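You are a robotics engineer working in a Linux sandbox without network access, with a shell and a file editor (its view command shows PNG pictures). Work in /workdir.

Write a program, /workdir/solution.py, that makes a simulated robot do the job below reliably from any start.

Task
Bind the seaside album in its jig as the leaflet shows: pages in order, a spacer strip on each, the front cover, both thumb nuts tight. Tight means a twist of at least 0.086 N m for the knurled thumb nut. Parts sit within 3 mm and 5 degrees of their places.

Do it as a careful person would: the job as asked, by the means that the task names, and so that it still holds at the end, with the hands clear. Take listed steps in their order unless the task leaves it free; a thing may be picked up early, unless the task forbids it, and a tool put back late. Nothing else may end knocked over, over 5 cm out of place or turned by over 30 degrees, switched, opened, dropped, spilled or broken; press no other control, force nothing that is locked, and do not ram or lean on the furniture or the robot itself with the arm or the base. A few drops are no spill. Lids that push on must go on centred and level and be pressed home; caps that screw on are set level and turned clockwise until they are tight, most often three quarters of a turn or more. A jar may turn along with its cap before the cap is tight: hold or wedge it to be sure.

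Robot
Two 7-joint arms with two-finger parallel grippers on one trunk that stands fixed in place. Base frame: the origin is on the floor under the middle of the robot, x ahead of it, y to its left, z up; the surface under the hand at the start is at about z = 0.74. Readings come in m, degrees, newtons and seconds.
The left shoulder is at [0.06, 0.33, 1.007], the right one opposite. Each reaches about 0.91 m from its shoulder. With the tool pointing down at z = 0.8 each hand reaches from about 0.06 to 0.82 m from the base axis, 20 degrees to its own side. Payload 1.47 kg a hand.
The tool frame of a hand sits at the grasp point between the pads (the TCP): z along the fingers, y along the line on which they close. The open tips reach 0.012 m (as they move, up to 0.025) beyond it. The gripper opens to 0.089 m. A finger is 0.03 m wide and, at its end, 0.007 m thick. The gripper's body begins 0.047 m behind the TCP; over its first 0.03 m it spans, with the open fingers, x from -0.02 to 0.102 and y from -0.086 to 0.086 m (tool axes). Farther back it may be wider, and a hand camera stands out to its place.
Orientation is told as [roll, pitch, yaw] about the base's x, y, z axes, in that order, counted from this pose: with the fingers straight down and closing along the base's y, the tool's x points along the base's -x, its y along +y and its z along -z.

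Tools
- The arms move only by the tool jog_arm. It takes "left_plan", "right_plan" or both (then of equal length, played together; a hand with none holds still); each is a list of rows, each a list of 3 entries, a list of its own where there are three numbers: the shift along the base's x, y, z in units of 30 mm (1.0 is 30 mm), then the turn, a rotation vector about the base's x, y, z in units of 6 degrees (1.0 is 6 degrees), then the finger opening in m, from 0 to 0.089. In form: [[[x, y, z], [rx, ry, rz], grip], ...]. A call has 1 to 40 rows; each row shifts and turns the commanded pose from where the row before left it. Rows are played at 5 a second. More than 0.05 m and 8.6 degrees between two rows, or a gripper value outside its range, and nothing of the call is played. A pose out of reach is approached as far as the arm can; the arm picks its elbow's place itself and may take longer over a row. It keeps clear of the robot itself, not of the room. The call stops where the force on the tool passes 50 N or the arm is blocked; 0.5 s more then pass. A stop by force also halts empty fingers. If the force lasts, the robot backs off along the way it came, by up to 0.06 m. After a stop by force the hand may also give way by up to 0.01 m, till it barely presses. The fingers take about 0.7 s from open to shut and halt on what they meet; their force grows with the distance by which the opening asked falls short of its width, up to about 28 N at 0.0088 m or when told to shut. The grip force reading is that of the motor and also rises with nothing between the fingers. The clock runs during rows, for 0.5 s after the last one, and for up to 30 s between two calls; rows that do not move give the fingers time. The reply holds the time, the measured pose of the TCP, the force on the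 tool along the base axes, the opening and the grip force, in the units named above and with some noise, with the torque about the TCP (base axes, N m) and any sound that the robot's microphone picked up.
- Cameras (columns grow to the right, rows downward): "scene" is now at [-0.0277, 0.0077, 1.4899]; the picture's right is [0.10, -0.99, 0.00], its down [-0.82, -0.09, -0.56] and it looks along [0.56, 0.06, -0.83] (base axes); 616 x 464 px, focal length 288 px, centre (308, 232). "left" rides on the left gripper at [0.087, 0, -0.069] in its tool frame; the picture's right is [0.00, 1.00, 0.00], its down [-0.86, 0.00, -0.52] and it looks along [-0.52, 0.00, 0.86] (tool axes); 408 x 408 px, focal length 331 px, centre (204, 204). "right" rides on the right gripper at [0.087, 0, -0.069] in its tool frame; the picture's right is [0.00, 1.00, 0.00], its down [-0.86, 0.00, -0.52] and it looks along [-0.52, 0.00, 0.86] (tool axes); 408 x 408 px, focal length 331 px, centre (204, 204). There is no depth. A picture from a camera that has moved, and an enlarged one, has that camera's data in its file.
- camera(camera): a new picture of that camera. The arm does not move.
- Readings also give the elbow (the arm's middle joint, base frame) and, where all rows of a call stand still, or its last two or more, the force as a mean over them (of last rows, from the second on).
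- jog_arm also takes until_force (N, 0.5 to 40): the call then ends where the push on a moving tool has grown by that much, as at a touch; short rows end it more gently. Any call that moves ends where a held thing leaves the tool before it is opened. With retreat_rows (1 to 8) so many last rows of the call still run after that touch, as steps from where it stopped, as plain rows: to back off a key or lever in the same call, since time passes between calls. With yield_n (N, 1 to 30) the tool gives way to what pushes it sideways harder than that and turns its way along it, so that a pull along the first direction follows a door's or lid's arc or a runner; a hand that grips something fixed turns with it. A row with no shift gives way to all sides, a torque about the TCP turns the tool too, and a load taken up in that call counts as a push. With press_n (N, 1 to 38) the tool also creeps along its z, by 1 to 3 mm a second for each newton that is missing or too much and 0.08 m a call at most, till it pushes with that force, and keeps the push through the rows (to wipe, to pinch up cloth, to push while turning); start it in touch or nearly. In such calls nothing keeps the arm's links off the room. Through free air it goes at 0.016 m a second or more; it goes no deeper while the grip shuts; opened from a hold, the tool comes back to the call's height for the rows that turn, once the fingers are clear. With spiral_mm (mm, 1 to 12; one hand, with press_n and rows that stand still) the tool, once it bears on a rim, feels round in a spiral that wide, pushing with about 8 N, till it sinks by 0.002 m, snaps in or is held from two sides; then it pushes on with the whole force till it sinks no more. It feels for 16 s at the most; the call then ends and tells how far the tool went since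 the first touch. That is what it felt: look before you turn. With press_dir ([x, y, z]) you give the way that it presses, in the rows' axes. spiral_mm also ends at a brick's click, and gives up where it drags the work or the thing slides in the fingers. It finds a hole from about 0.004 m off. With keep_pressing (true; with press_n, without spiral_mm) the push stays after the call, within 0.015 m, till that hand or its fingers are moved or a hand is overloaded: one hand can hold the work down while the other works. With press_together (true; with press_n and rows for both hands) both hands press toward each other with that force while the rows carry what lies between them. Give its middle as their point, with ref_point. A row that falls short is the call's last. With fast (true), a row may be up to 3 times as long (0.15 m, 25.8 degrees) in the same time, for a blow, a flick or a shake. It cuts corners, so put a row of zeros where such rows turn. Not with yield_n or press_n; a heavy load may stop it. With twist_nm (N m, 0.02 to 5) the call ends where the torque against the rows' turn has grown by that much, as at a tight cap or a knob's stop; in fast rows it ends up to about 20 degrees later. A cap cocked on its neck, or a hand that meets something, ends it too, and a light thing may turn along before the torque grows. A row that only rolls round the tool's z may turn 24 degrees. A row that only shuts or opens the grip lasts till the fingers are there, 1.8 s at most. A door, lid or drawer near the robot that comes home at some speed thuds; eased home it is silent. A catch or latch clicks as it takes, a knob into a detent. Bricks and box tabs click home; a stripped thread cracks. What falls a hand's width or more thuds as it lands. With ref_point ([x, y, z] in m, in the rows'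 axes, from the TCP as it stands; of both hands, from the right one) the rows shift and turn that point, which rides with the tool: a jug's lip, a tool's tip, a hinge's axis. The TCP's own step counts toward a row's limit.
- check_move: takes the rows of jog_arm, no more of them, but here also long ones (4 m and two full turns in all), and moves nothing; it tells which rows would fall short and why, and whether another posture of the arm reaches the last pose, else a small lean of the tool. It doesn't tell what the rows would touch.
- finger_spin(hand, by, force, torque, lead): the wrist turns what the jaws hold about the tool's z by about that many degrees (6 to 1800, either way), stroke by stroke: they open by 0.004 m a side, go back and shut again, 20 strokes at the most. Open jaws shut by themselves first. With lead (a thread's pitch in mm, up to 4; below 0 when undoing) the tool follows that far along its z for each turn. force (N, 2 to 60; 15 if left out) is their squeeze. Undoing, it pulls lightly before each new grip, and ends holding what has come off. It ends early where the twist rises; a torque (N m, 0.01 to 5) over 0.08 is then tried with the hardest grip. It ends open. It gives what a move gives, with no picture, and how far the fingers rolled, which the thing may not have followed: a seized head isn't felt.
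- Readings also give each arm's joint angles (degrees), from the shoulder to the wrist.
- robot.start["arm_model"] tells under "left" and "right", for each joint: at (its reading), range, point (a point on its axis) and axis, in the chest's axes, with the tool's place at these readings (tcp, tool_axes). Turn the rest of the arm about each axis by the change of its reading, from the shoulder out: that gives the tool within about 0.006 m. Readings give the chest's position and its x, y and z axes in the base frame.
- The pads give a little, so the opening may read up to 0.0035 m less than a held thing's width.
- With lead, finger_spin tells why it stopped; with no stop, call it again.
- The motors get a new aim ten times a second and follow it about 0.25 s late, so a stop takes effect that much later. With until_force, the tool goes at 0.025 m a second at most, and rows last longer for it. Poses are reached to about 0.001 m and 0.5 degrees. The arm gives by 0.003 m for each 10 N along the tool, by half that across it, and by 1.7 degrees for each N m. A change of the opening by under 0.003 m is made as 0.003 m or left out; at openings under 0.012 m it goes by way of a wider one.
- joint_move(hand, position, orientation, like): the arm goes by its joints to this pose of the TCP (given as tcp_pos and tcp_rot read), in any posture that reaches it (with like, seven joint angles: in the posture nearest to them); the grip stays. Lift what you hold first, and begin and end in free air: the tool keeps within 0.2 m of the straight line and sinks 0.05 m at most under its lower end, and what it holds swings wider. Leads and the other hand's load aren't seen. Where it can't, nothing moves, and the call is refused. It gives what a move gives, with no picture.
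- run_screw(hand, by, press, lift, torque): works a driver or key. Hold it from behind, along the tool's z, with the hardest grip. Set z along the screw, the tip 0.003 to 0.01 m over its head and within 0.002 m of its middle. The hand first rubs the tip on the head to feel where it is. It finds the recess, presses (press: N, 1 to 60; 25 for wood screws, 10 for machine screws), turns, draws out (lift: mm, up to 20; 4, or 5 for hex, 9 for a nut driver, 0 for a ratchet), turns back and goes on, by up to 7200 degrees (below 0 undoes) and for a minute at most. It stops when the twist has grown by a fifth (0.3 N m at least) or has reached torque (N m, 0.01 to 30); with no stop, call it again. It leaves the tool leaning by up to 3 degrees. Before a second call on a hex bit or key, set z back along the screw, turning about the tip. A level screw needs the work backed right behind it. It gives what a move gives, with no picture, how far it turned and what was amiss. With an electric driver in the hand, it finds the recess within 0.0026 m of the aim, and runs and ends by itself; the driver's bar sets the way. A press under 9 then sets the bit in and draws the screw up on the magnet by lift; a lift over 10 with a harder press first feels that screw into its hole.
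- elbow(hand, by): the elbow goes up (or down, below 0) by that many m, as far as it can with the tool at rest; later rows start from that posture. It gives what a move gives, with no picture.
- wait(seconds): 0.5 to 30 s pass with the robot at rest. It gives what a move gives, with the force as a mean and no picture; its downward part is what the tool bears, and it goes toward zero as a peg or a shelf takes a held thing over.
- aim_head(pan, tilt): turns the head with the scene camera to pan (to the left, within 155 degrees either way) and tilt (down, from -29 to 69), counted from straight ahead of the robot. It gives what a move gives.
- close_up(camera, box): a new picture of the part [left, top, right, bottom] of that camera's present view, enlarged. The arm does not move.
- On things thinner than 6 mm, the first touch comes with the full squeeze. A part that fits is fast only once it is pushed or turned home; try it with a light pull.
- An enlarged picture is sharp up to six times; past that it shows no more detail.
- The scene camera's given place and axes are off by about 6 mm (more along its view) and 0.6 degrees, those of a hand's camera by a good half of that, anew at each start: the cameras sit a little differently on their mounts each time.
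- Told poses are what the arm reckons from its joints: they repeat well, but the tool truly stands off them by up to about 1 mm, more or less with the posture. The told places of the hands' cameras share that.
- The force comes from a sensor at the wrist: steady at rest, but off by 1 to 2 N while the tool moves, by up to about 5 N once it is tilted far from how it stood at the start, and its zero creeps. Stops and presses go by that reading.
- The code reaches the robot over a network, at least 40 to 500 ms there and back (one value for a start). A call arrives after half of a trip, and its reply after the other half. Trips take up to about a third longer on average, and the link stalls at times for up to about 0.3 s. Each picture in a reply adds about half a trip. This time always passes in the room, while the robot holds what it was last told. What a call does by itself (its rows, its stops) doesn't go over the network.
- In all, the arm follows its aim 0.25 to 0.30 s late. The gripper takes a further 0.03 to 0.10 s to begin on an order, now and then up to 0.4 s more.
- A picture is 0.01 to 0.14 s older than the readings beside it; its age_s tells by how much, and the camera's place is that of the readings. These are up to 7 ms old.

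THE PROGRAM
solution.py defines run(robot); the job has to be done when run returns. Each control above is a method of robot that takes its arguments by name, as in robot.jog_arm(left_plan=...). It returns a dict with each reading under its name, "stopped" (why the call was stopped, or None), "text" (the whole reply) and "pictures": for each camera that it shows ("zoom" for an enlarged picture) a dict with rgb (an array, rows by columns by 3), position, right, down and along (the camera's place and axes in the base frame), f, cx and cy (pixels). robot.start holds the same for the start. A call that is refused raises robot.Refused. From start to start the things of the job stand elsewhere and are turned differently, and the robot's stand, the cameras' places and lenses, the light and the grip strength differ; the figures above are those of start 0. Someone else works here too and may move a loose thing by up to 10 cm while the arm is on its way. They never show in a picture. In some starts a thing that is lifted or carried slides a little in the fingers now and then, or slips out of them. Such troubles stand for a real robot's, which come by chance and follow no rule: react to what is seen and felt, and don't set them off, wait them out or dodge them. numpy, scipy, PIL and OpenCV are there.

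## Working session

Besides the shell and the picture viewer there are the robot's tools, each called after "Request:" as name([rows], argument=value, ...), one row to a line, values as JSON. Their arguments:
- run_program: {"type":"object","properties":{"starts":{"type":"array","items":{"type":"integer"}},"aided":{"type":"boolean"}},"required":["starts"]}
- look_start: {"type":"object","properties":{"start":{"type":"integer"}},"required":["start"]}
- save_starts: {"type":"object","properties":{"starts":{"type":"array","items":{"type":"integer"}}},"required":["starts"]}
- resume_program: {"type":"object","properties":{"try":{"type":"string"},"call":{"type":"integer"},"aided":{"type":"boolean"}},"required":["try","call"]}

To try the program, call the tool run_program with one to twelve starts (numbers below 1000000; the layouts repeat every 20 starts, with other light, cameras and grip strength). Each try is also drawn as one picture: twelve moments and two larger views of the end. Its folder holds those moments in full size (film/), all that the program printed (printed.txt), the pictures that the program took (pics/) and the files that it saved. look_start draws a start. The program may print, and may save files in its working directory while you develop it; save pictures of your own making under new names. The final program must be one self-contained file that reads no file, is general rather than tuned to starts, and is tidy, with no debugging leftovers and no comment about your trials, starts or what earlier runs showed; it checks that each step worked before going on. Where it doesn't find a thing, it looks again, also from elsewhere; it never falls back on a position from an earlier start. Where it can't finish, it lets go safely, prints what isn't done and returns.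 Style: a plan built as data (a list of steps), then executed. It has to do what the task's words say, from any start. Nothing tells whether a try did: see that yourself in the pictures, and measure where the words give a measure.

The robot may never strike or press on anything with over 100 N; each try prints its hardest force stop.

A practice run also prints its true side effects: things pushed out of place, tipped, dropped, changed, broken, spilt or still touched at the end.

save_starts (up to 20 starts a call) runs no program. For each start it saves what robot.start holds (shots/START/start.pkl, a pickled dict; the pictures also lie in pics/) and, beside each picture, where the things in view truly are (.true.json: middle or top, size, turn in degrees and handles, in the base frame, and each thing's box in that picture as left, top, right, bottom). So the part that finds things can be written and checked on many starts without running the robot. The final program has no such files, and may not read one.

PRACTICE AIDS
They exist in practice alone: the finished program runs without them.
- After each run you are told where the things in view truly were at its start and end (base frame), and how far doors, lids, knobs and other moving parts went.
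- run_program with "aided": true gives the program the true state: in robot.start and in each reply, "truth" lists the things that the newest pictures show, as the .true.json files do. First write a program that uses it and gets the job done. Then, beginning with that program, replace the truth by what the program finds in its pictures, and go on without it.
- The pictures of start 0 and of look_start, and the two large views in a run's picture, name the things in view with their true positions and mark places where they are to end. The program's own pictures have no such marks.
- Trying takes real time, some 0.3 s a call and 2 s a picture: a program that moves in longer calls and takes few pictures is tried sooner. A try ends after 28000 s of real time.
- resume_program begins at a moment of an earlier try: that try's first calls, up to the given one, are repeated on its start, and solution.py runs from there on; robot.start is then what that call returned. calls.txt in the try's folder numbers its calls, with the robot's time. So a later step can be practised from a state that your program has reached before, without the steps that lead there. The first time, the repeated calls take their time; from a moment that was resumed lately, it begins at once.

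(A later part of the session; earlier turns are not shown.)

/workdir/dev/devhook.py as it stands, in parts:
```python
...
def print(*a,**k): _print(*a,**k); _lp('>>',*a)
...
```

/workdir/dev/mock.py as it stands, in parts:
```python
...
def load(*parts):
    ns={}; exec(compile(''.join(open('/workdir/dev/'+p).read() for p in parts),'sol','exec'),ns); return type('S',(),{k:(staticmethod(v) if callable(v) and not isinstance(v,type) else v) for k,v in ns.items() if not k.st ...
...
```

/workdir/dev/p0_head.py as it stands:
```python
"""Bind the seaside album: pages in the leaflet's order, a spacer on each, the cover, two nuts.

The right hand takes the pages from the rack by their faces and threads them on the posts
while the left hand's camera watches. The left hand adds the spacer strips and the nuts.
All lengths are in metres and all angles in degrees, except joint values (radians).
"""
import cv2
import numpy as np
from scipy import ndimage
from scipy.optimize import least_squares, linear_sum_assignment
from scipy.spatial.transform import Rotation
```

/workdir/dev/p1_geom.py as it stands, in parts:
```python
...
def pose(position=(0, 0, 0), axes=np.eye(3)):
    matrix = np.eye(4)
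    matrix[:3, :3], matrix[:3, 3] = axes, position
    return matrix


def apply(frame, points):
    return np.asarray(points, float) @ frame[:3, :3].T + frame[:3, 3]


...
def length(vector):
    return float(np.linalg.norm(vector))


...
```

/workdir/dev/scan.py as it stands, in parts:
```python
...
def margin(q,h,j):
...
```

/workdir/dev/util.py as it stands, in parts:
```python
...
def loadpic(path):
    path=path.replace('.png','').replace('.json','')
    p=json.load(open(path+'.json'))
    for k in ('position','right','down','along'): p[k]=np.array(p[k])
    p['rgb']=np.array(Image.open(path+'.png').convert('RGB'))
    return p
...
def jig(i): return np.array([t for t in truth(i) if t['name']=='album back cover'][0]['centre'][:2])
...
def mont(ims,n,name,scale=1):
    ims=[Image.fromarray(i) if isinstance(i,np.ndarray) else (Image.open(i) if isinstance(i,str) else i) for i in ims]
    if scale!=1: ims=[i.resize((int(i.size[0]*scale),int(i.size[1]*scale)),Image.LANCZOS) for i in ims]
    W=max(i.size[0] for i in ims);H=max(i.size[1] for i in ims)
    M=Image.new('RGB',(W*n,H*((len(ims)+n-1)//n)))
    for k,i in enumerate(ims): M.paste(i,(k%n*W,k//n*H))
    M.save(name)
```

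```bash
cd /workdir/dev; cat e5.py e7.py devhook.py util.py mock.py
```

```text
BENCH_Z=.74
def grip_pose(phi,x,y):
    c,s=np.cos(np.radians(phi)),np.sin(np.radians(phi))
    return pose((x,y,0),np.array([[-c,0,s],[s,0,c],[0,1,0]]))
def setup(robot,J):
    rd=dict(robot.start); room=Room(J[1]-.665); B=pose([*J,0])
    room.boxes={'rack':(B,(-.066,-.32,0),(.066,-.12,.907)),'jig':(B,(-.066,-.085,0),(.066,.085,.81)),'leaf':(B,(.16,-.27,0),(.37,.27,1.01))}
    L,R=Arm(robot,'left',rd,room),Arm(robot,'right',rd,room); L.other,R.other=R,L
    return L,R,B
def tip(w): return .012+.055*(np.sqrt(1-(w/.11-.1487)**2)-.7644)
def page(L,R,B,off,k):
    cover=k==4
    half,zc=(.06,.828) if cover else (.057,.825)
    G=grip_pose(24,-half-.0105,.020)
    rack=B@pose((0,off,zc),rot('x',-90)); tilt=rot('x',-13)
    held=lambda z,y=0: B@pose((0,.066+y,z),tilt)@pose((0,-.066,0))@G
    g=rack@G; pre=g@pose((0,0,-.04)); up=shifted(g,[0,0,.17])
    hover=held(.816); down=held(max(.801,.778+.005*k+.0065))
    out=shifted(down,[-.025,0,0])
    seq=[g,up,held(.92,-.01),hover,down,out]
    L.glide(B@hand_down((0,.12,.91),90))
    R.reach(shifted(pre,[0,0,.08]),[pre,*seq]); R.grip(.018); R.look()
    R.move(pre); R.look()
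    R.feel(g,4,.005); R.grip(0); R.look()
    R.feel(shifted(g,[0,0,.03]),15,.005)
    R.move(up,held(.92,-.01),held(.85),hover,step=.025); R.look()
    posts=apply(B,[[-.035,.066,.816],[.035,.066,.816]]); L.look(posts)
    R.feel(down,3,.001); R.call('wait',seconds=.5); L.look(posts)
    R.grip(.008); R.look()
    R.move(out,step=.004); L.look(posts)
    R.move(shifted(out,[-.01,0,.06]))
    R.reach(B@hand_down((-.08,-.25,1.0),0)@pose((0,0,0),rot('y',-24)))
def strip(L,R,B,y,k):
    g=B@hand_down((.02,y,.761-.0015+tip(.02)),180)
    hold=lambda z: B@hand_down((0,.066,z-.0015+tip(.02)),180)
    L.glide(shifted(g,[0,0,.06])); L.grip(.034); L.look()
    L.feel(g,3,.005); L.look(); L.grip(.016); L.look()
    L.move(shifted(g,[0,0,.07]),hold(.83),hold(.813)); L.look()
    L.feel(hold(.778+.005*k+.005+.003),3,.001); L.look()
    L.grip(.03); L.move(hold(.85)); L.look()
def nut(L,R,B,xy,px):
    g=hand_down((*xy,.749+.003+tip(.018)),180)
    hold=lambda z: B@hand_down((px,.066,z+.003+tip(.018)),180)
    L.glide(shifted(g,[0,0,.06])); L.grip(.04); L.look()
    L.feel(g,3,.005); L.look(); L.grip(.014); L.look()
    L.move(shifted(g,[0,0,.08]),hold(.83),hold(.813)); L.look()
    L.feel(hold(.803),3,.001); L.call('wait',seconds=.5); L.look()
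    for i in range(2):
        L.call('finger_spin',hand='left',by=1800,lead=.8,torque=.12); L.look()
    L.opening=.04
    L.move(shifted(L.pose,[0,0,.06])); L.look()
def run(robot):
    T=robot.start['truth']
    J=[t for t in T if 'back cover' in t['name']][0]['centre'][:2]
    L,R,B=setup(robot,J)
    for k,off in enumerate((-.221,-.133,-.265,-.177)):
        page(L,R,B,off,k); strip(L,R,B,.14+.052*k,k)
    page(L,R,B,-.310,4)
    L.glide(B@hand_down((-.105,.2,.93),180))
    N=[t['centre'][:2] for t in robot.camera(camera='left')['truth'] if 'nut' in t['name']]
    nut(L,R,B,N[0],-.035)

BENCH_Z=.74
def setup(robot,J):
    rd=dict(robot.start); room=Room(J[1]-.665); B=pose([*J,0])
    room.boxes={'rack':(B,(-.066,-.32,0),(.066,-.12,.907)),'jig':(B,(-.066,-.085,0),(.066,.085,.81)),'leaf':(B,(.16,-.27,0),(.37,.27,1.01))}
    L,R=Arm(robot,'left',rd,room),Arm(robot,'right',rd,room); L.other,R.other=R,L
    return L,R,B
def run(robot):
    T=robot.start['truth']
    J=[t for t in T if 'back cover' in t['name']][0]['centre'][:2]
    L,R,B=setup(robot,J)
    P=B@pose((0,.066,.81)); posts=apply(P,[[-.035,0,0],[.035,0,0]])
    obs=P@pose((0,.067,.064),rot('x',-35)@rot('z',90)@TOOL_DOWN)
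    for v in (P@hand_down((0,.055,.12),90),obs,P@hand_down((0,.055,.06),90),P@hand_down((-.025,.025,.08),135),P@hand_down((-.03,.02,.12),180),P@hand_down((-.035,-.01,.06),180)):
        L.glide(v); L.look(posts,.012)
    L.grip(0)
    L.move(B@hand_down((0,.066,.812),180)); L.feel(B@hand_down((0,.066,.79),180),4,.001); L.call('wait',seconds=.5)
    L.move(B@hand_down((0,.066,.88),180),B@hand_down((-.07,.105,.88),180),B@hand_down((-.07,.105,.79),180)); L.feel(B@hand_down((-.07,.105,.76),180),4,.001); L.call('wait',seconds=.5)
    L.move(B@hand_down((-.07,.105,.88),180)); L.grip(.088)
    L.glide(B@hand_down((0.02,.22,.96),180)); L.look()
    L.glide(B@hand_down((0.02,.14,.84),180)); L.look(apply(B,[[-.037,.14,.764],[.077,.14,.764]]),.012)
    L.glide(B@hand_down((-.09,.2,.94),180)); L.look()
    N=[t['centre'][:2] for t in robot.camera(camera='left')['truth'] if 'nut' in t['name']]
    L.glide(hand_down((*N[0],.84),180)); L.look([[*N[0],.762]],.025)
    L.glide(B@hand_down((-.06,.36,.96),180))
    robot.camera(camera='scene')
    sc=Picture(robot.start['pictures']['scene'])
    robot.close_up(camera='scene',box=sc.box_round(apply(B,[[.165,.27,.74],[.165,-.27,.74],[.36,.27,1.01],[.36,-.27,1.01]]),.02))
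    R.glide(B@hand_down((-.03,.066,.96),0)); R.look(posts,.012)
    R.glide(B@hand_down((-.03,-.2,.96),0)); R.look()
    R.glide(B@hand_down((-.07,-.24,.96),0)); R.look()

# ---- development hooks
import json as _json, time as _time
from PIL import Image as _Image
np.set_printoptions(precision=4,suppress=True,linewidth=220)
_lf=open('log.txt','w')
_print=print
def _lp(*a): _print(*a,file=_lf,flush=True)
def print(*a,**k): _print(*a,**k); _lp('>>',*a)
class _Log:
    def __init__(s,robot):
        s._r=robot; s.start=robot.start; s.Refused=robot.Refused; s.n=0; s.last=dict(robot.start); s.tag=''
    def __getattr__(s,name):
        f=getattr(s._r,name)
        def g(**kw):
            s.n+=1
            try: r=f(**kw)
            except s.Refused as e:
                _lp(s.n,name,'REFUSED',e); raise
            if name in('camera','close_up'):
                pic=list(r['pictures'].values())[0]
                d={k:(v.tolist() if isinstance(v,np.ndarray) else v) for k,v in pic.items() if k!='rgb'}
                d['state']={k:v for k,v in s.last.items() if k.startswith(('left','right'))}; d['truth']=r.get('truth'); d['camera']=kw['camera']
                nm=f"p{s.n:03d}"; _Image.fromarray(pic['rgb']).save(nm+'.png'); _json.dump(d,open(nm+'.json','w'))
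                _lp(s.n,name,kw.get('camera'),kw.get('box',''))
            elif name=='check_move': _lp(s.n,name,r['text'])
            else:
                s.last.update(r)
                h=kw.get('hand') or ('right' if 'right_plan' in kw else 'left')
                q=np.array(r[h+'_joint angles']); q[3]=180-q[3]
                if h=='left': q[::2]*=-1
                extra=[l for l in r['text'].split('\n') if not l.startswith(('left','right','time','chest','head','stops so','hardest','stopped'))]
                opt={k:v for k,v in kw.items() if k not in('hand','position','orientation','like','left_plan','right_plan')}
                lk=''
                if 'like' in kw:
                    w=np.array(kw['like']); w[3]=180-w[3]
                    if h=='left': w[::2]*=-1
                    lk=f' dq={abs(w-q).max():.0f}'
                _lp(f"{s.n} {name[:5]} {h[0]} t={r['time']} p={r[h+'_tcp_pos']} r={r[h+'_tcp_rot']} F={r[h+'_wrist_force']} T={r[h+'_ft_torque']} w={r[h+'_gripper_width']} g={r[h+'_grasp_force']} q={q.round().astype(int).tolist()}{lk}",opt or '',('STOP '+str(r['stopped']).replace('the force on the tool changed by as much as was asked; the commanded pose now lies on the row\'s line, as far along as the tool got','touch')) if r['stopped'] else '',extra or '')
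            return r
        return g
_run=run
def run(robot):
    t=_time.process_time()
    try: _run(_Log(robot))
    finally: print('cpu',round(_time.process_time()-t,1))
import json, pickle, numpy as np, cv2
from PIL import Image, ImageDraw
def loadpic(path):
    path=path.replace('.png','').replace('.json','')
    p=json.load(open(path+'.json'))
    for k in ('position','right','down','along'): p[k]=np.array(p[k])
    p['rgb']=np.array(Image.open(path+'.png').convert('RGB'))
    return p
def start(i): return pickle.load(open(f'/workdir/shots/{i}/start.pkl','rb'))
def truth(i):
    th={}
    for c in ['scene','left','right']:
        for t in json.load(open(f'/workdir/shots/{i}/pics/000_{c}.true.json'))['things']:
            th[(t['name'],tuple(t['centre']))]=t
    return list(th.values())
def jig(i): return np.array([t for t in truth(i) if t['name']=='album back cover'][0]['centre'][:2])
def ray(p,u,v): return p['along']+(u-p['cx'])/p['f']*p['right']+(v-p['cy'])/p['f']*p['down']
def onz(p,u,v,z):
    d=ray(p,u,v); return p['position']+d*(z-p['position'][2])/d[2]
def proj(p,X):
    d=np.asarray(X,float)-p['position']; w=d@p['along']
    return np.stack([p['cx']+p['f']*(d@p['right'])/w,p['cy']+p['f']*(d@p['down'])/w],-1)
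def ortho(p,z,x0,x1,y0,y1,res):
    xs=np.arange(x1,x0,-res); ys=np.arange(y1,y0,-res)
    X,Y=np.meshgrid(xs,ys,indexing='ij')
    uv=proj(p,np.stack([X,Y,np.full_like(X,z)],-1)).astype(np.float32)-0.5
    return cv2.remap(p['rgb'],uv[...,0],uv[...,1],cv2.INTER_LINEAR)
def mont(ims,n,name,scale=1):
    ims=[Image.fromarray(i) if isinstance(i,np.ndarray) else (Image.open(i) if isinstance(i,str) else i) for i in ims]
    if scale!=1: ims=[i.resize((int(i.size[0]*scale),int(i.size[1]*scale)),Image.LANCZOS) for i in ims]
    W=max(i.size[0] for i in ims);H=max(i.size[1] for i in ims)
    M=Image.new('RGB',(W*n,H*((len(ims)+n-1)//n)))
    for k,i in enumerate(ims): M.paste(i,(k%n*W,k//n*H))
    M.save(name)
import util, numpy as np
def load(*parts):
    ns={}; exec(compile(''.join(open('/workdir/dev/'+p).read() for p in parts),'sol','exec'),ns); return type('S',(),{k:(staticmethod(v) if callable(v) and not isinstance(v,type) else v) for k,v in ns.items() if not k.startswith('__')}),ns
class Mock:
    class Refused(Exception): pass
    def __init__(s,S,i):
        s.S=S; s.start=util.start(i); s.start['truth']=util.truth(i); s.st=dict(s.start); s.sh={'left':np.array([.06,.33,1.007]),'right':np.array([.06,-.33,1.007])}; s.nj=0
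    def sg(s,h): m=-1 if h=='left' else 1; return np.array([m,1,m,-1,m,1,m])
    def q(s,h): return np.radians(np.array([0,0,0,180,0,0,0])+s.sg(h)*s.st[h+'_joint angles'])
    def setq(s,h,q):
        P=s.S.tool_poses(s.sh[h],q[None])[0]
        s.st[h+'_joint angles']=list((np.degrees(q)-[0,0,0,180,0,0,0])*s.sg(h)); s.st[h+'_tcp_pos']=list(P[:3,3].round(4))
        s.st[h+'_tcp_rot']=list(s.S.Rotation.from_matrix(P[:3,:3]@s.S.TOOL_DOWN).as_euler('xyz',degrees=True).round(1))
        s.st['stopped']=None; s.st['text']=''; return dict(s.st)
    def jog_arm(s,left_plan=None,right_plan=None,**kw):
        h='left' if left_plan else 'right'; P=s.S.tool_poses(s.sh[h],s.q(h)[None])[0]; ps=[]
        for d,r,g in left_plan or right_plan:
            P=s.S.pose(P[:3,3]+np.array(d)*.03,s.S.Rotation.from_rotvec(np.array(r)*6,degrees=True).as_matrix()@P[:3,:3]); ps.append(P)
        s.st[h+'_gripper_width']=g
        return s.setq(h,s.S.follow(s.sh[h],s.q(h)[None],ps)[0,-1])
    def joint_move(s,hand,position,orientation,like):
        s.nj+=1; s.st[hand+'_joint angles']=like; return s.setq(hand,s.q(hand))
    def camera(s,camera): return {'pictures':{camera:s.start['pictures'][camera]}}
    def close_up(s,camera,box): return {'pictures':{'zoom':s.start['pictures'][camera]}}
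    def wait(s,seconds): return dict(s.st)
    def check_move(s,**kw): return {'text':''}
```

```bash
cd /workdir; ls runs/011_start21 runs/008_start14 | head -150; cat dev/e6.py
```

```text
runs/008_start14:
calls.txt
film
film.png
p005.json
p005.png
p007.json
p007.png
p010.json
p010.png
p013.json
p013.png
p014.json
p014.png
p017.json
p017.png
p019.json
p019.png
p021.json
p021.png
p027.json
p027.png
p029.json
p029.png
p031.json
p031.png
p033.json
p033.png
p035.json
p035.png
p038.json
p038.png
p042.json
p042.png
p044.json
p044.png
p047.json
p047.png
p050.json
p050.png
p051.json
p051.png
p054.json
p054.png
p056.json
p056.png
p058.json
p058.png
p065.json
p065.png
p067.json
p067.png
p069.json
p069.png
p071.json
p071.png
p073.json
p073.png
p076.json
p076.png
p080.json
p080.png
p082.json
p082.png
p085.json
p085.png
p088.json
p088.png
p089.json
p089.png
p092.json
p092.png
p094.json
p094.png
p096.json
p096.png
p102.json
p102.png
p104.json
p104.png
p106.json
p106.png
p108.json
p108.png
p110.json
p110.png
p113.json
p113.png
p117.json
p117.png
p119.json
p119.png
p122.json
p122.png
p125.json
p125.png
p126.json
p126.png
p129.json
p129.png
p131.json
p131.png
p133.json
p133.png
p139.json
p139.png
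p141.json
p141.png
p143.json
p143.png
p145.json
p145.png
p147.json
p147.png
p150.json
p150.png
p154.json
p154.png
p156.json
p156.png
p159.json
p159.png
p162.json
p162.png
p163.json
p163.png
p166.json
p166.png
p168.json
p168.png
p170.json
p170.png
p175.json
p175.png
p178.json
p178.png
p180.json
p180.png
p182.json
p182.png
p184.json
p184.png
p187.json
p187.png
p189.json
p189.png
p191.json
p191.png
p193.json
p193.png

BENCH_Z=.74
def grip_pose(phi,x,y):
    c,s=np.cos(np.radians(phi)),np.sin(np.radians(phi))
    return pose((x,y,0),np.array([[-c,0,s],[s,0,c],[0,1,0]]))
def setup(robot,J):
    rd=dict(robot.start); room=Room(J[1]-.665); B=pose([*J,0])
    room.boxes={'rack':(B,(-.066,-.32,0),(.066,-.12,.907)),'jig':(B,(-.066,-.085,0),(.066,.085,.81)),'leaf':(B,(.16,-.27,0),(.37,.27,1.01))}
    L,R=Arm(robot,'left',rd,room),Arm(robot,'right',rd,room); L.other,R.other=R,L
    return L,R,B
def tip(w): return .012+.055*(np.sqrt(1-(w/.11-.1487)**2)-.7644)
def page(L,R,B,off,k):
    cover=k==4
    half,zc=(.06,.828) if cover else (.057,.825)
    G=grip_pose(24,-half-.0105,.020)
    rack=B@pose((0,off,zc),rot('x',-90)); tilt=rot('x',-13)
    held=lambda z,y=0: B@pose((0,.066+y,z),tilt)@pose((0,-.066,0))@G
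    g=rack@G; pre=g@pose((0,0,-.04)); up=shifted(g,[0,0,.17])
    hover=held(.816); down=held(max(.801,.778+.005*k+.0065))
    out=shifted(down,[-.025,0,0])
    seq=[g,up,held(.92,-.01),hover,down,out]
    L.glide(B@hand_down((0,.12,.91),90))
    R.reach(shifted(pre,[0,0,.08]),[pre,*seq]); R.grip(.018); R.look()
    R.move(pre); R.look()
    R.feel(g,4,.005); R.grip(0); R.look()
    R.feel(shifted(g,[0,0,.03]),15,.005)
    R.move(up,held(.92,-.01),held(.85),hover,step=.025); R.look()
    posts=apply(B,[[-.035,.066,.816],[.035,.066,.816]]); L.look(posts)
    R.feel(down,3,.001); R.call('wait',seconds=.5); L.look(posts)
    R.grip(.008); R.look()
    R.move(out,step=.004); L.look(posts)
    R.move(shifted(out,[-.01,0,.06]))
    R.reach(B@hand_down((-.08,-.25,1.0),0)@pose((0,0,0),rot('y',-24)))
def strip(L,R,B,y,k):
    g=B@hand_down((.02,y,.761-.0015+tip(.02)),180)
    hold=lambda z: B@hand_down((0,.066,z-.0015+tip(.02)),180)
    L.glide(shifted(g,[0,0,.06])); L.grip(.034); L.look()
    L.feel(g,3,.005); L.look(); L.grip(.016); L.look()
    L.move(shifted(g,[0,0,.07]),hold(.83),hold(.813)); L.look()
    L.feel(hold(.778+.005*k+.005+.003),3,.001); L.look()
    L.grip(.03); L.move(hold(.85)); L.look()
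def nut(L,R,B,xy,px):
    g=hand_down((*xy,.749+.003+tip(.018)),180)
    hold=lambda z: B@hand_down((px,.066,z+.003+tip(.018)),180)
    L.glide(shifted(g,[0,0,.06])); L.grip(.04); L.look()
    L.feel(g,3,.005); L.look(); L.grip(.014); L.look()
    L.move(shifted(g,[0,0,.08]),hold(.83),hold(.813)); L.look()
    L.feel(hold(.803),3,.001); L.call('wait',seconds=.5); L.look()
    for i in range(2):
        L.call('finger_spin',hand='left',by=1800,lead=.8,torque=.12); L.look()
    L.opening=.04
    L.move(shifted(L.pose,[0,0,.06])); L.look()

def run(robot):
    robot.start['pictures']={c:robot.camera(camera=c)['pictures'][c] for c in('left','right')}
    L,R,B=setup(robot,[.5,.03]); L.opening=.014
    P=L.pose
    L.move(shifted(P,[-.0005,.0013,0.003]))
    top=[.465,.097,.81]
    L.look([top],.012)
    L.feel(shifted(L.aim,[0,0,-.012]),6,.001); L.call('wait',seconds=.5); L.look([top],.012)
    r=L.call('jog_arm',left_plan=[[[0,0,0],[0,0,0],.014]]*10,press_n=8,spiral_mm=3); print(r['text']); L.look([top],.012)
    for i in range(3):
        r=L.call('finger_spin',hand='left',by=720,lead=.8,torque=.12); L.look([top],.012)
        print([ (t['centre'],t['yaw'],t['tilt']) for t in robot.camera(camera='left')['truth'] if 'nut' in t['name']])
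```

```bash
cd /workdir/dev; python -c "
from util import *
import glob
ims=[]
for s in (21,45,66,87):
    d=f'/workdir/runs/011_start{s}/'
    fs=sorted(glob.glob(d+'p0*.png'))
    print(s,[f[-7:-4] for f in fs])
d='/workdir/runs/011_start21/'
fs=sorted(glob.glob(d+'p0*.png'))
mont([Image.open(f).resize((408,int(408*Image.open(f).size[1]/Image.open(f).size[0]))) for f in fs],4,'/workdir/view/a.png')
"
```

```text
21 ['002', '004', '006', '008', '010', '012', '023', '025', '027', '028', '030', '032', '033', '036', '038', '040']
45 ['002', '004', '006', '008', '010', '012', '023', '025', '027', '028', '030', '032', '033', '036', '039', '041']
66 ['002', '004', '006', '008', '010', '012', '023', '025', '027', '028', '030', '032', '033', '035', '037', '039']
87 ['002', '004', '006', '008', '010', '012', '023', '025', '027', '028', '030', '032', '033', '035', '037', '039']
```

View /workdir/view/a.png

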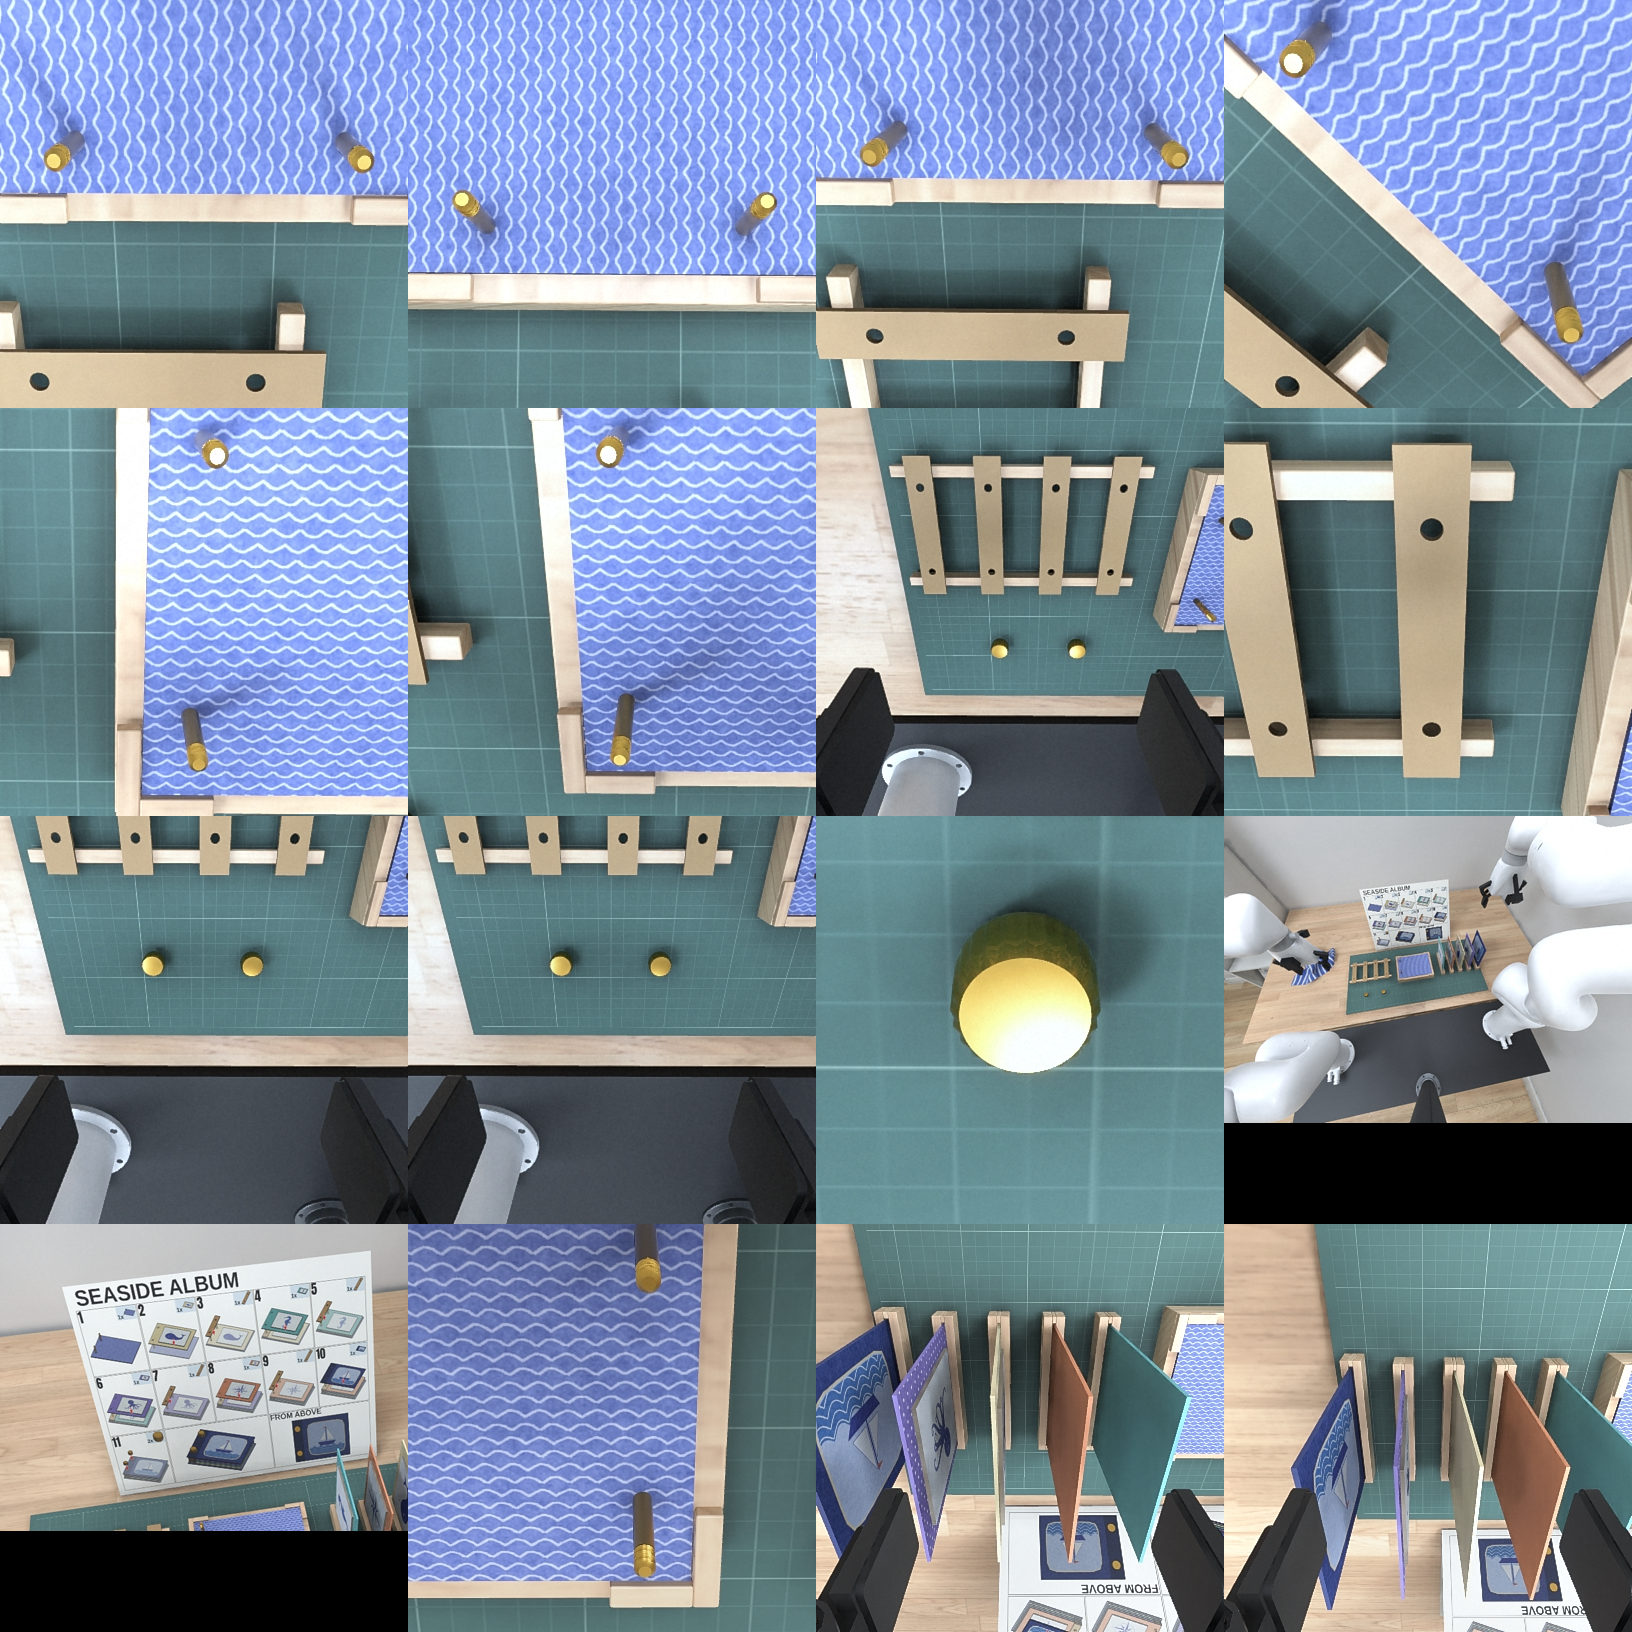

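```bash
cd /workdir/dev; python -c "
from util import *
d='/workdir/runs/008_start14/'
fs=['005','007','010','013','014','017','027','031','033','035','044','156','182','187','189','191']
mont([d+'p'+f+'.png' for f in fs],4,'/workdir/view/a.png',scale=.9)
"; cat /workdir/runs/011_start21/p023.json | python -c "
import json,sys
d=json.load(sys.stdin)
for t in d['truth']: print(t)
"
```

```text
{'name': 'whale album page', 'centre': [0.4, -0.239, 0.825], 'size': [0.152, 0.114, 0.005], 'yaw': 90.0, 'tilt': 92, 'foot_top_z': [0.749, 0.901]}
{'name': 'spacer strip', 'centre': [0.42, 0.12, 0.762], 'size': [0.02, 0.114, 0.003], 'yaw': -90.0, 'tilt': 0, 'foot_top_z': [0.761, 0.764]}
{'name': 'seahorse album page', 'centre': [0.4, -0.151, 0.825], 'size': [0.152, 0.114, 0.005], 'yaw': 90.0, 'tilt': 92, 'foot_top_z': [0.749, 0.901]}
{'name': 'spacer strip', 'centre': [0.42, 0.172, 0.762], 'size': [0.02, 0.114, 0.003], 'yaw': -90.0, 'tilt': 0, 'foot_top_z': [0.761, 0.764]}
{'name': 'octopus album page', 'centre': [0.4, -0.283, 0.825], 'size': [0.152, 0.114, 0.005], 'yaw': 90.0, 'tilt': 92, 'foot_top_z': [0.749, 0.901]}
{'name': 'spacer strip', 'centre': [0.42, 0.224, 0.762], 'size': [0.02, 0.114, 0.003], 'yaw': -90.0, 'tilt': 0, 'foot_top_z': [0.761, 0.764]}
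{'name': 'compass album page', 'centre': [0.4, -0.195, 0.825], 'size': [0.152, 0.114, 0.005], 'yaw': 90.0, 'tilt': 92, 'foot_top_z': [0.749, 0.901]}
{'name': 'spacer strip', 'centre': [0.42, 0.276, 0.762], 'size': [0.02, 0.114, 0.003], 'yaw': -90.0, 'tilt': 0, 'foot_top_z': [0.761, 0.764]}
{'name': 'album front cover', 'centre': [0.4, -0.331, 0.828], 'size': [0.158, 0.12, 0.003], 'yaw': -3.0, 'tilt': 90, 'foot_top_z': [0.749, 0.907]}
{'name': 'knurled thumb nut', 'centre': [0.295, 0.14, 0.755], 'size': [0.018, 0.018, 0.013], 'yaw': 90.0, 'tilt': 0, 'foot_top_z': [0.749, 0.762]}
{'name': 'knurled thumb nut', 'centre': [0.295, 0.22, 0.755], 'size': [0.018, 0.018, 0.013], 'yaw': 90.0, 'tilt': 0, 'foot_top_z': [0.749, 0.762]}
{'name': 'album back cover', 'centre': [0.4, -0.02, 0.792], 'size': [0.158, 0.12, 0.035], 'yaw': -90.0, 'tilt': 0, 'foot_top_z': [0.775, 0.81]}
{'name': 'album project board', 'centre': [0.38, -0.02, 0.76], 'size': [0.66, 0.32, 0.04], 'yaw': -90.0, 'tilt': 0, 'foot_top_z': [0.74, 0.78]}
{'name': 'album leaflet', 'centre': [0.655, -0.036, 0.873], 'size': [0.42, 0.193, 0.265], 'yaw': -89.0, 'tilt': 0, 'foot_top_z': [0.74, 1.005]}
{'name': 'cotton cloth', 'centre': [0.548, 0.519, 0.759], 'corners': [[0.414, 0.587, 0.741], [0.478, 0.403, 0.745], [0.6, 0.396, 0.741], [0.62, 0.631, 0.755]], 'top_z': 0.806, 'own_corners': [[0.62, 0.631, 0.755], [0.523, 0.595, 0.741], [0.414, 0.587, 0.741], [0.594, 0.413, 0.741]], 'lies_open': 0.31}
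```

View /workdir/view/a.png

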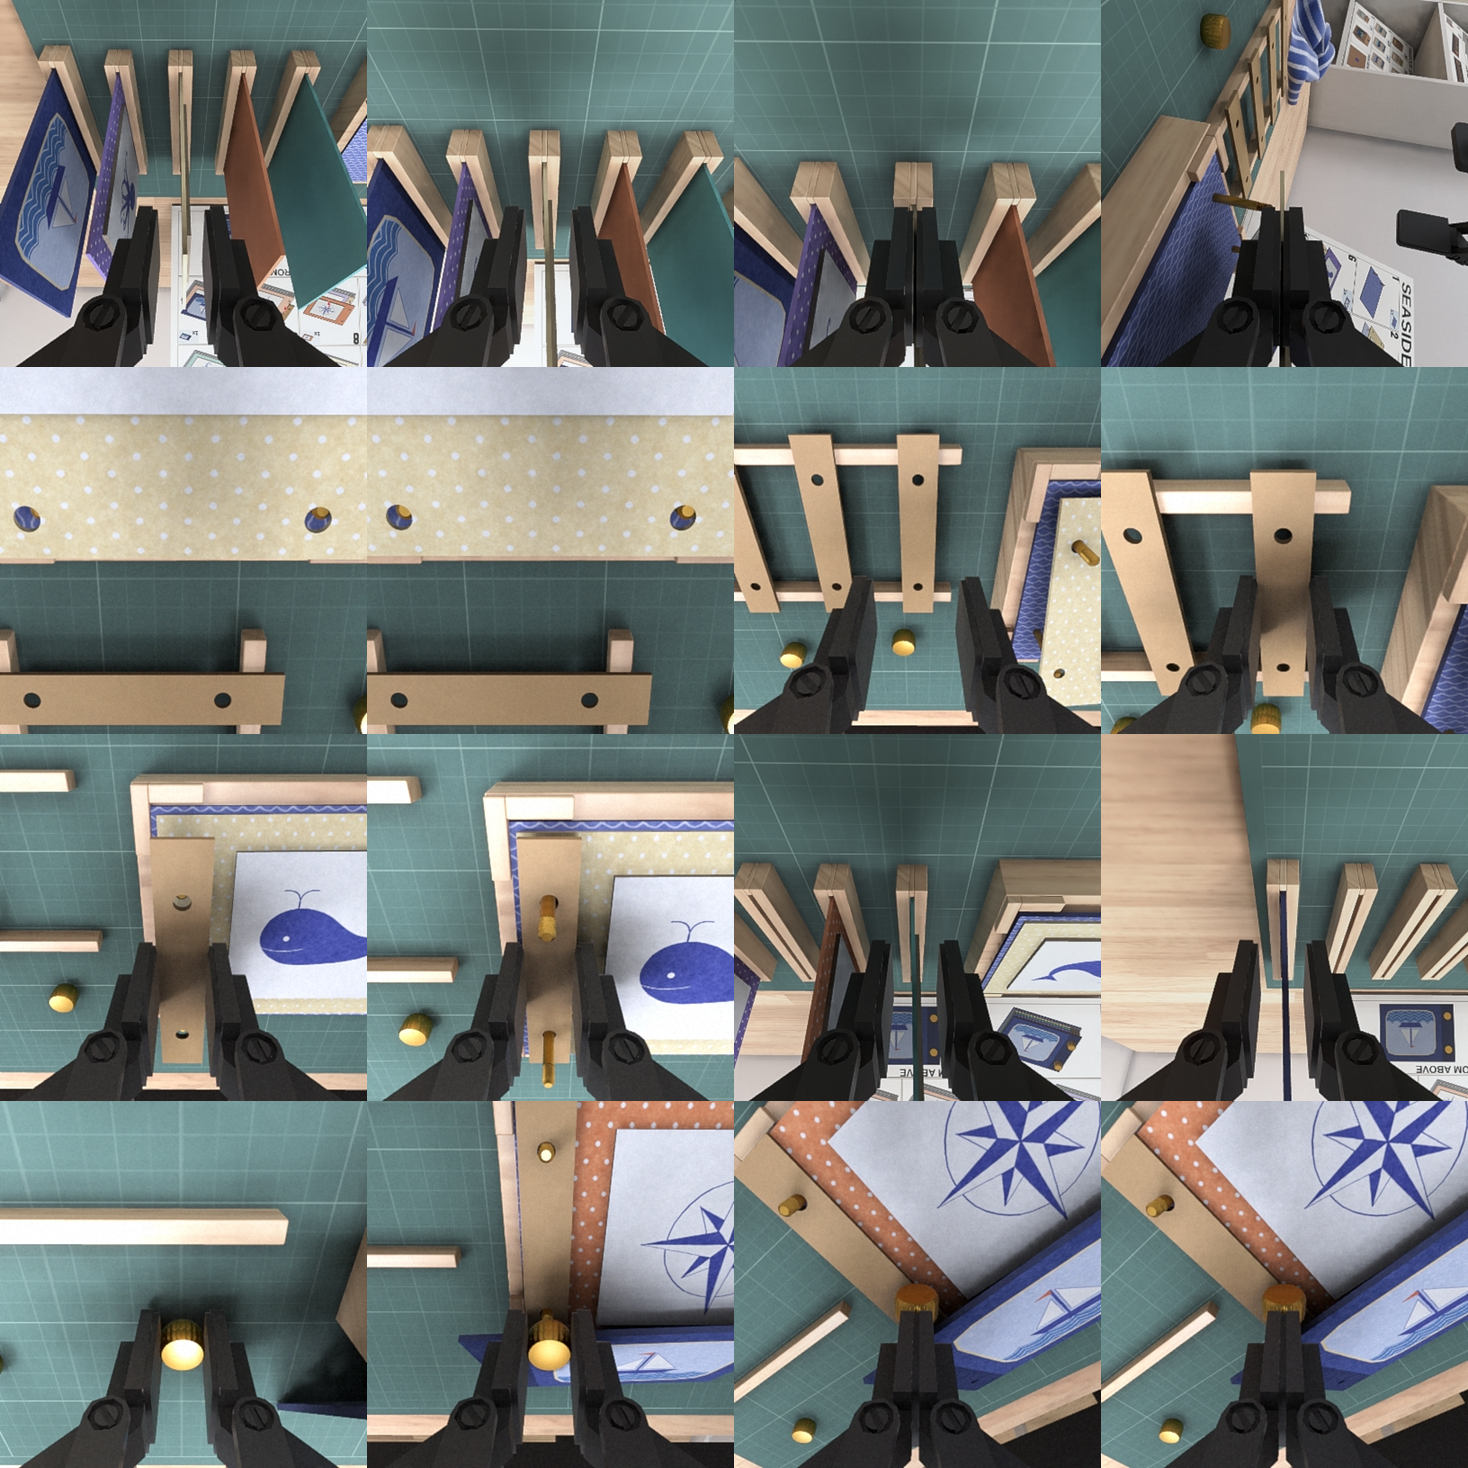

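```bash
cd /workdir/dev; cat > p3_pic.py <<'EOF'

# ---------------------------------------------------------------------------------------------
# Pictures


class Picture:
    def __init__(self, data, correction=np.eye(4)):
        self.rgb = np.asarray(data["rgb"], np.float32)
        self.size = np.array(self.rgb.shape[1::-1])
        self.focal, self.centre = data["f"], np.array([data["cx"], data["cy"]])
        axes = np.column_stack([data["right"], data["down"], data["along"]])
        self.frame = pose(data["position"], Rotation.from_matrix(axes).as_matrix()) @ correction

    @property
    def eye(self):
        return self.frame[:3, 3]

    def project(self, points):
        local = apply(np.linalg.inv(self.frame), points)
        return self.centre + self.focal * local[..., :2] / np.maximum(local[..., 2:], 1e-3)

    def shows(self, points):
        pixels = self.project(points)
        return np.all((pixels > 1) & (pixels < self.size - 1), axis=-1)

    def sample(self, points):
        """The colours at a two-dimensional array of points."""
        pixels = (self.project(points) - 0.5).astype(np.float32)
        return cv2.remap(self.rgb, pixels, None, cv2.INTER_CUBIC,
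                         borderMode=cv2.BORDER_REPLICATE).clip(0, 255)

    def box_round(self, points, margin):
        """The box, of the picture's own shape, that shows these points with a margin."""
        points = np.atleast_2d(points)
        pixels = self.project(points)
        pad = self.focal * margin / length(points.mean(0) - self.eye)
        part = np.clip(((np.ptp(pixels, axis=0) + 2 * pad) / self.size).max(), 1 / 6, 0.95)
        span = self.size * part
        corner = np.clip((pixels.min(0) + pixels.max(0) - span) / 2, 0, self.size - span)
        return [int(value) for value in (*corner, *(corner.astype(int) + span))]


class Patch:
    """A rectangle round the origin of a plane, as a picture shows it, on a square grid."""

    def __init__(self, picture, plane, half, pitch):
        x, y = np.mgrid[-half[0]:half[0]:pitch, -half[1]:half[1]:pitch]
        self.pitch = pitch
        self.local = np.dstack([x, y, np.zeros_like(x)])
        self.points = apply(plane, self.local)
        self.seen = picture.shows(self.points)
        self.rgb = picture.sample(self.points)

    def blur(self, values, sigma):
        return cv2.GaussianBlur(np.float32(values), (0, 0), sigma / self.pitch)

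    def rings(self, radius):
        """For each point, how well colour edges run round it at this radius (1 at best)."""
        smooth = self.blur(self.rgb, 0.8 * self.pitch)
        along, across = np.gradient(smooth, axis=(0, 1))
        xx, yy, xy = (along * along).sum(2), (across * across).sum(2), (along * across).sum(2)
        norm = xx + yy + EDGE ** 2
        reach = int(radius / self.pitch) + 4
        x, y = np.mgrid[-reach:reach + 1, -reach:reach + 1]
        ring = np.exp(-0.5 * (np.hypot(x, y) - radius / self.pitch) ** 2)
        ring, angle = ring / ring.sum(), 2 * np.arctan2(y, x)
        return self.seen * (cv2.filter2D((xx - yy) / norm, -1, ring * np.cos(angle))
                            + cv2.filter2D(2 * xy / norm, -1, ring * np.sin(angle)))

    def peaks(self, score, apart, least):
        """The places and heights of the peaks of a score, the highest first."""
        tops = score == ndimage.maximum_filter(score, int(apart / self.pitch) | 1)
        rows, columns = np.nonzero((tops & (score > least))[1:-1, 1:-1])
        rows, columns = rows + 1, columns + 1
        heights, places = score[rows, columns], self.points[rows, columns]
        for down, right in ((1, 0), (0, 1)):
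            before, after = score[rows - down, columns - right], score[rows + down, columns + right]
            part = (after - before) / (4 * heights - 2 * before - 2 * after + 1e-9)
            places = places + np.outer(part, self.points[down, right] - self.points[0, 0])
        order = np.argsort(-heights)[:60]
        return places[order], heights[order]
EOF
cat > v1.py <<'EOF'
from util import *
import mock,sys,glob
S,ns=mock.load('p0_head.py','p1_geom.py','p3_pic.py')
ns['EDGE']=float(sys.argv[1]) if len(sys.argv)>1 else 8
np.set_printoptions(precision=2,suppress=True,linewidth=200)
ims=[]
for s in (21,45,66,87,110,131,155,178,194,217):
    J=jig(s%20); line=''
    for f in ('002','004','006','008','010','012'):
        p=S.Picture(loadpic(f'/workdir/runs/011_start{s}/p{f}'))
        sc=[]
        for sx in(-1,1):
            pt=S.Patch(p,S.pose((J[0]+sx*.035,J[1]+.066,.81)),(.009,.009),.00015)
            r=pt.rings(.0016); P,H=pt.peaks(r,.001,0.02)
            im=cv2.resize(pt.rgb.astype(np.uint8),None,fx=1,fy=1)
            q=(P[0]-pt.points[0,0])/pt.pitch
            cv2.circle(im,(int(q[1]*16),int(q[0]*16)),int(.0016/pt.pitch*16),(255,0,0),1,cv2.LINE_AA,4); ims.append(im)
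            line+=f' {H[0]:.2f}/{H[1]:.2f}'
    print(s,line)
mont(ims,12,'/workdir/view/a.png')
EOF
python v1.py 8
```

```text
21  0.88/0.44 0.84/0.47 0.91/0.50 0.88/0.50 0.78/0.48 0.77/0.49 0.79/0.44 0.88/0.44 0.65/0.45 0.91/0.46 0.86/0.48 0.90/0.53
45  0.89/0.50 0.87/0.48 0.92/0.55 0.92/0.52 0.74/0.49 0.68/0.54 0.74/0.47 0.93/0.45 0.53/0.51 0.94/0.51 0.86/0.52 0.94/0.53
66  0.87/0.40 0.85/0.44 0.92/0.47 0.92/0.44 0.84/0.49 0.70/0.52 0.85/0.46 0.92/0.43 0.82/0.43 0.93/0.43 0.91/0.54 0.93/0.50
87  0.88/0.42 0.88/0.40 0.91/0.38 0.91/0.43 0.86/0.47 0.72/0.41 0.68/0.45 0.93/0.36 0.84/0.41 0.93/0.35 0.73/0.47 0.92/0.41
110  0.88/0.41 0.89/0.40 0.90/0.47 0.91/0.44 0.81/0.51 0.81/0.48 0.81/0.40 0.92/0.39 0.70/0.42 0.91/0.44 0.84/0.45 0.92/0.51
131  0.83/0.41 0.82/0.37 0.85/0.43 0.85/0.41 0.79/0.47 0.74/0.48 0.82/0.47 0.86/0.41 0.79/0.42 0.88/0.39 0.83/0.55 0.89/0.47
155  0.85/0.46 0.85/0.43 0.87/0.47 0.89/0.45 0.75/0.46 0.75/0.45 0.83/0.42 0.89/0.41 0.73/0.44 0.91/0.45 0.85/0.43 0.91/0.47
178  0.83/0.37 0.81/0.37 0.87/0.38 0.85/0.39 0.69/0.46 0.72/0.39 0.79/0.40 0.85/0.39 0.55/0.38 0.87/0.38 0.76/0.40 0.87/0.44
194  0.88/0.50 0.86/0.47 0.91/0.48 0.90/0.47 0.83/0.50 0.74/0.49 0.87/0.46 0.90/0.42 0.85/0.47 0.93/0.50 0.89/0.48 0.92/0.50
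217  0.89/0.38 0.88/0.41 0.92/0.43 0.92/0.38 0.88/0.50 0.82/0.42 0.87/0.41 0.93/0.44 0.86/0.42 0.93/0.48 0.87/0.46 0.93/0.52
```

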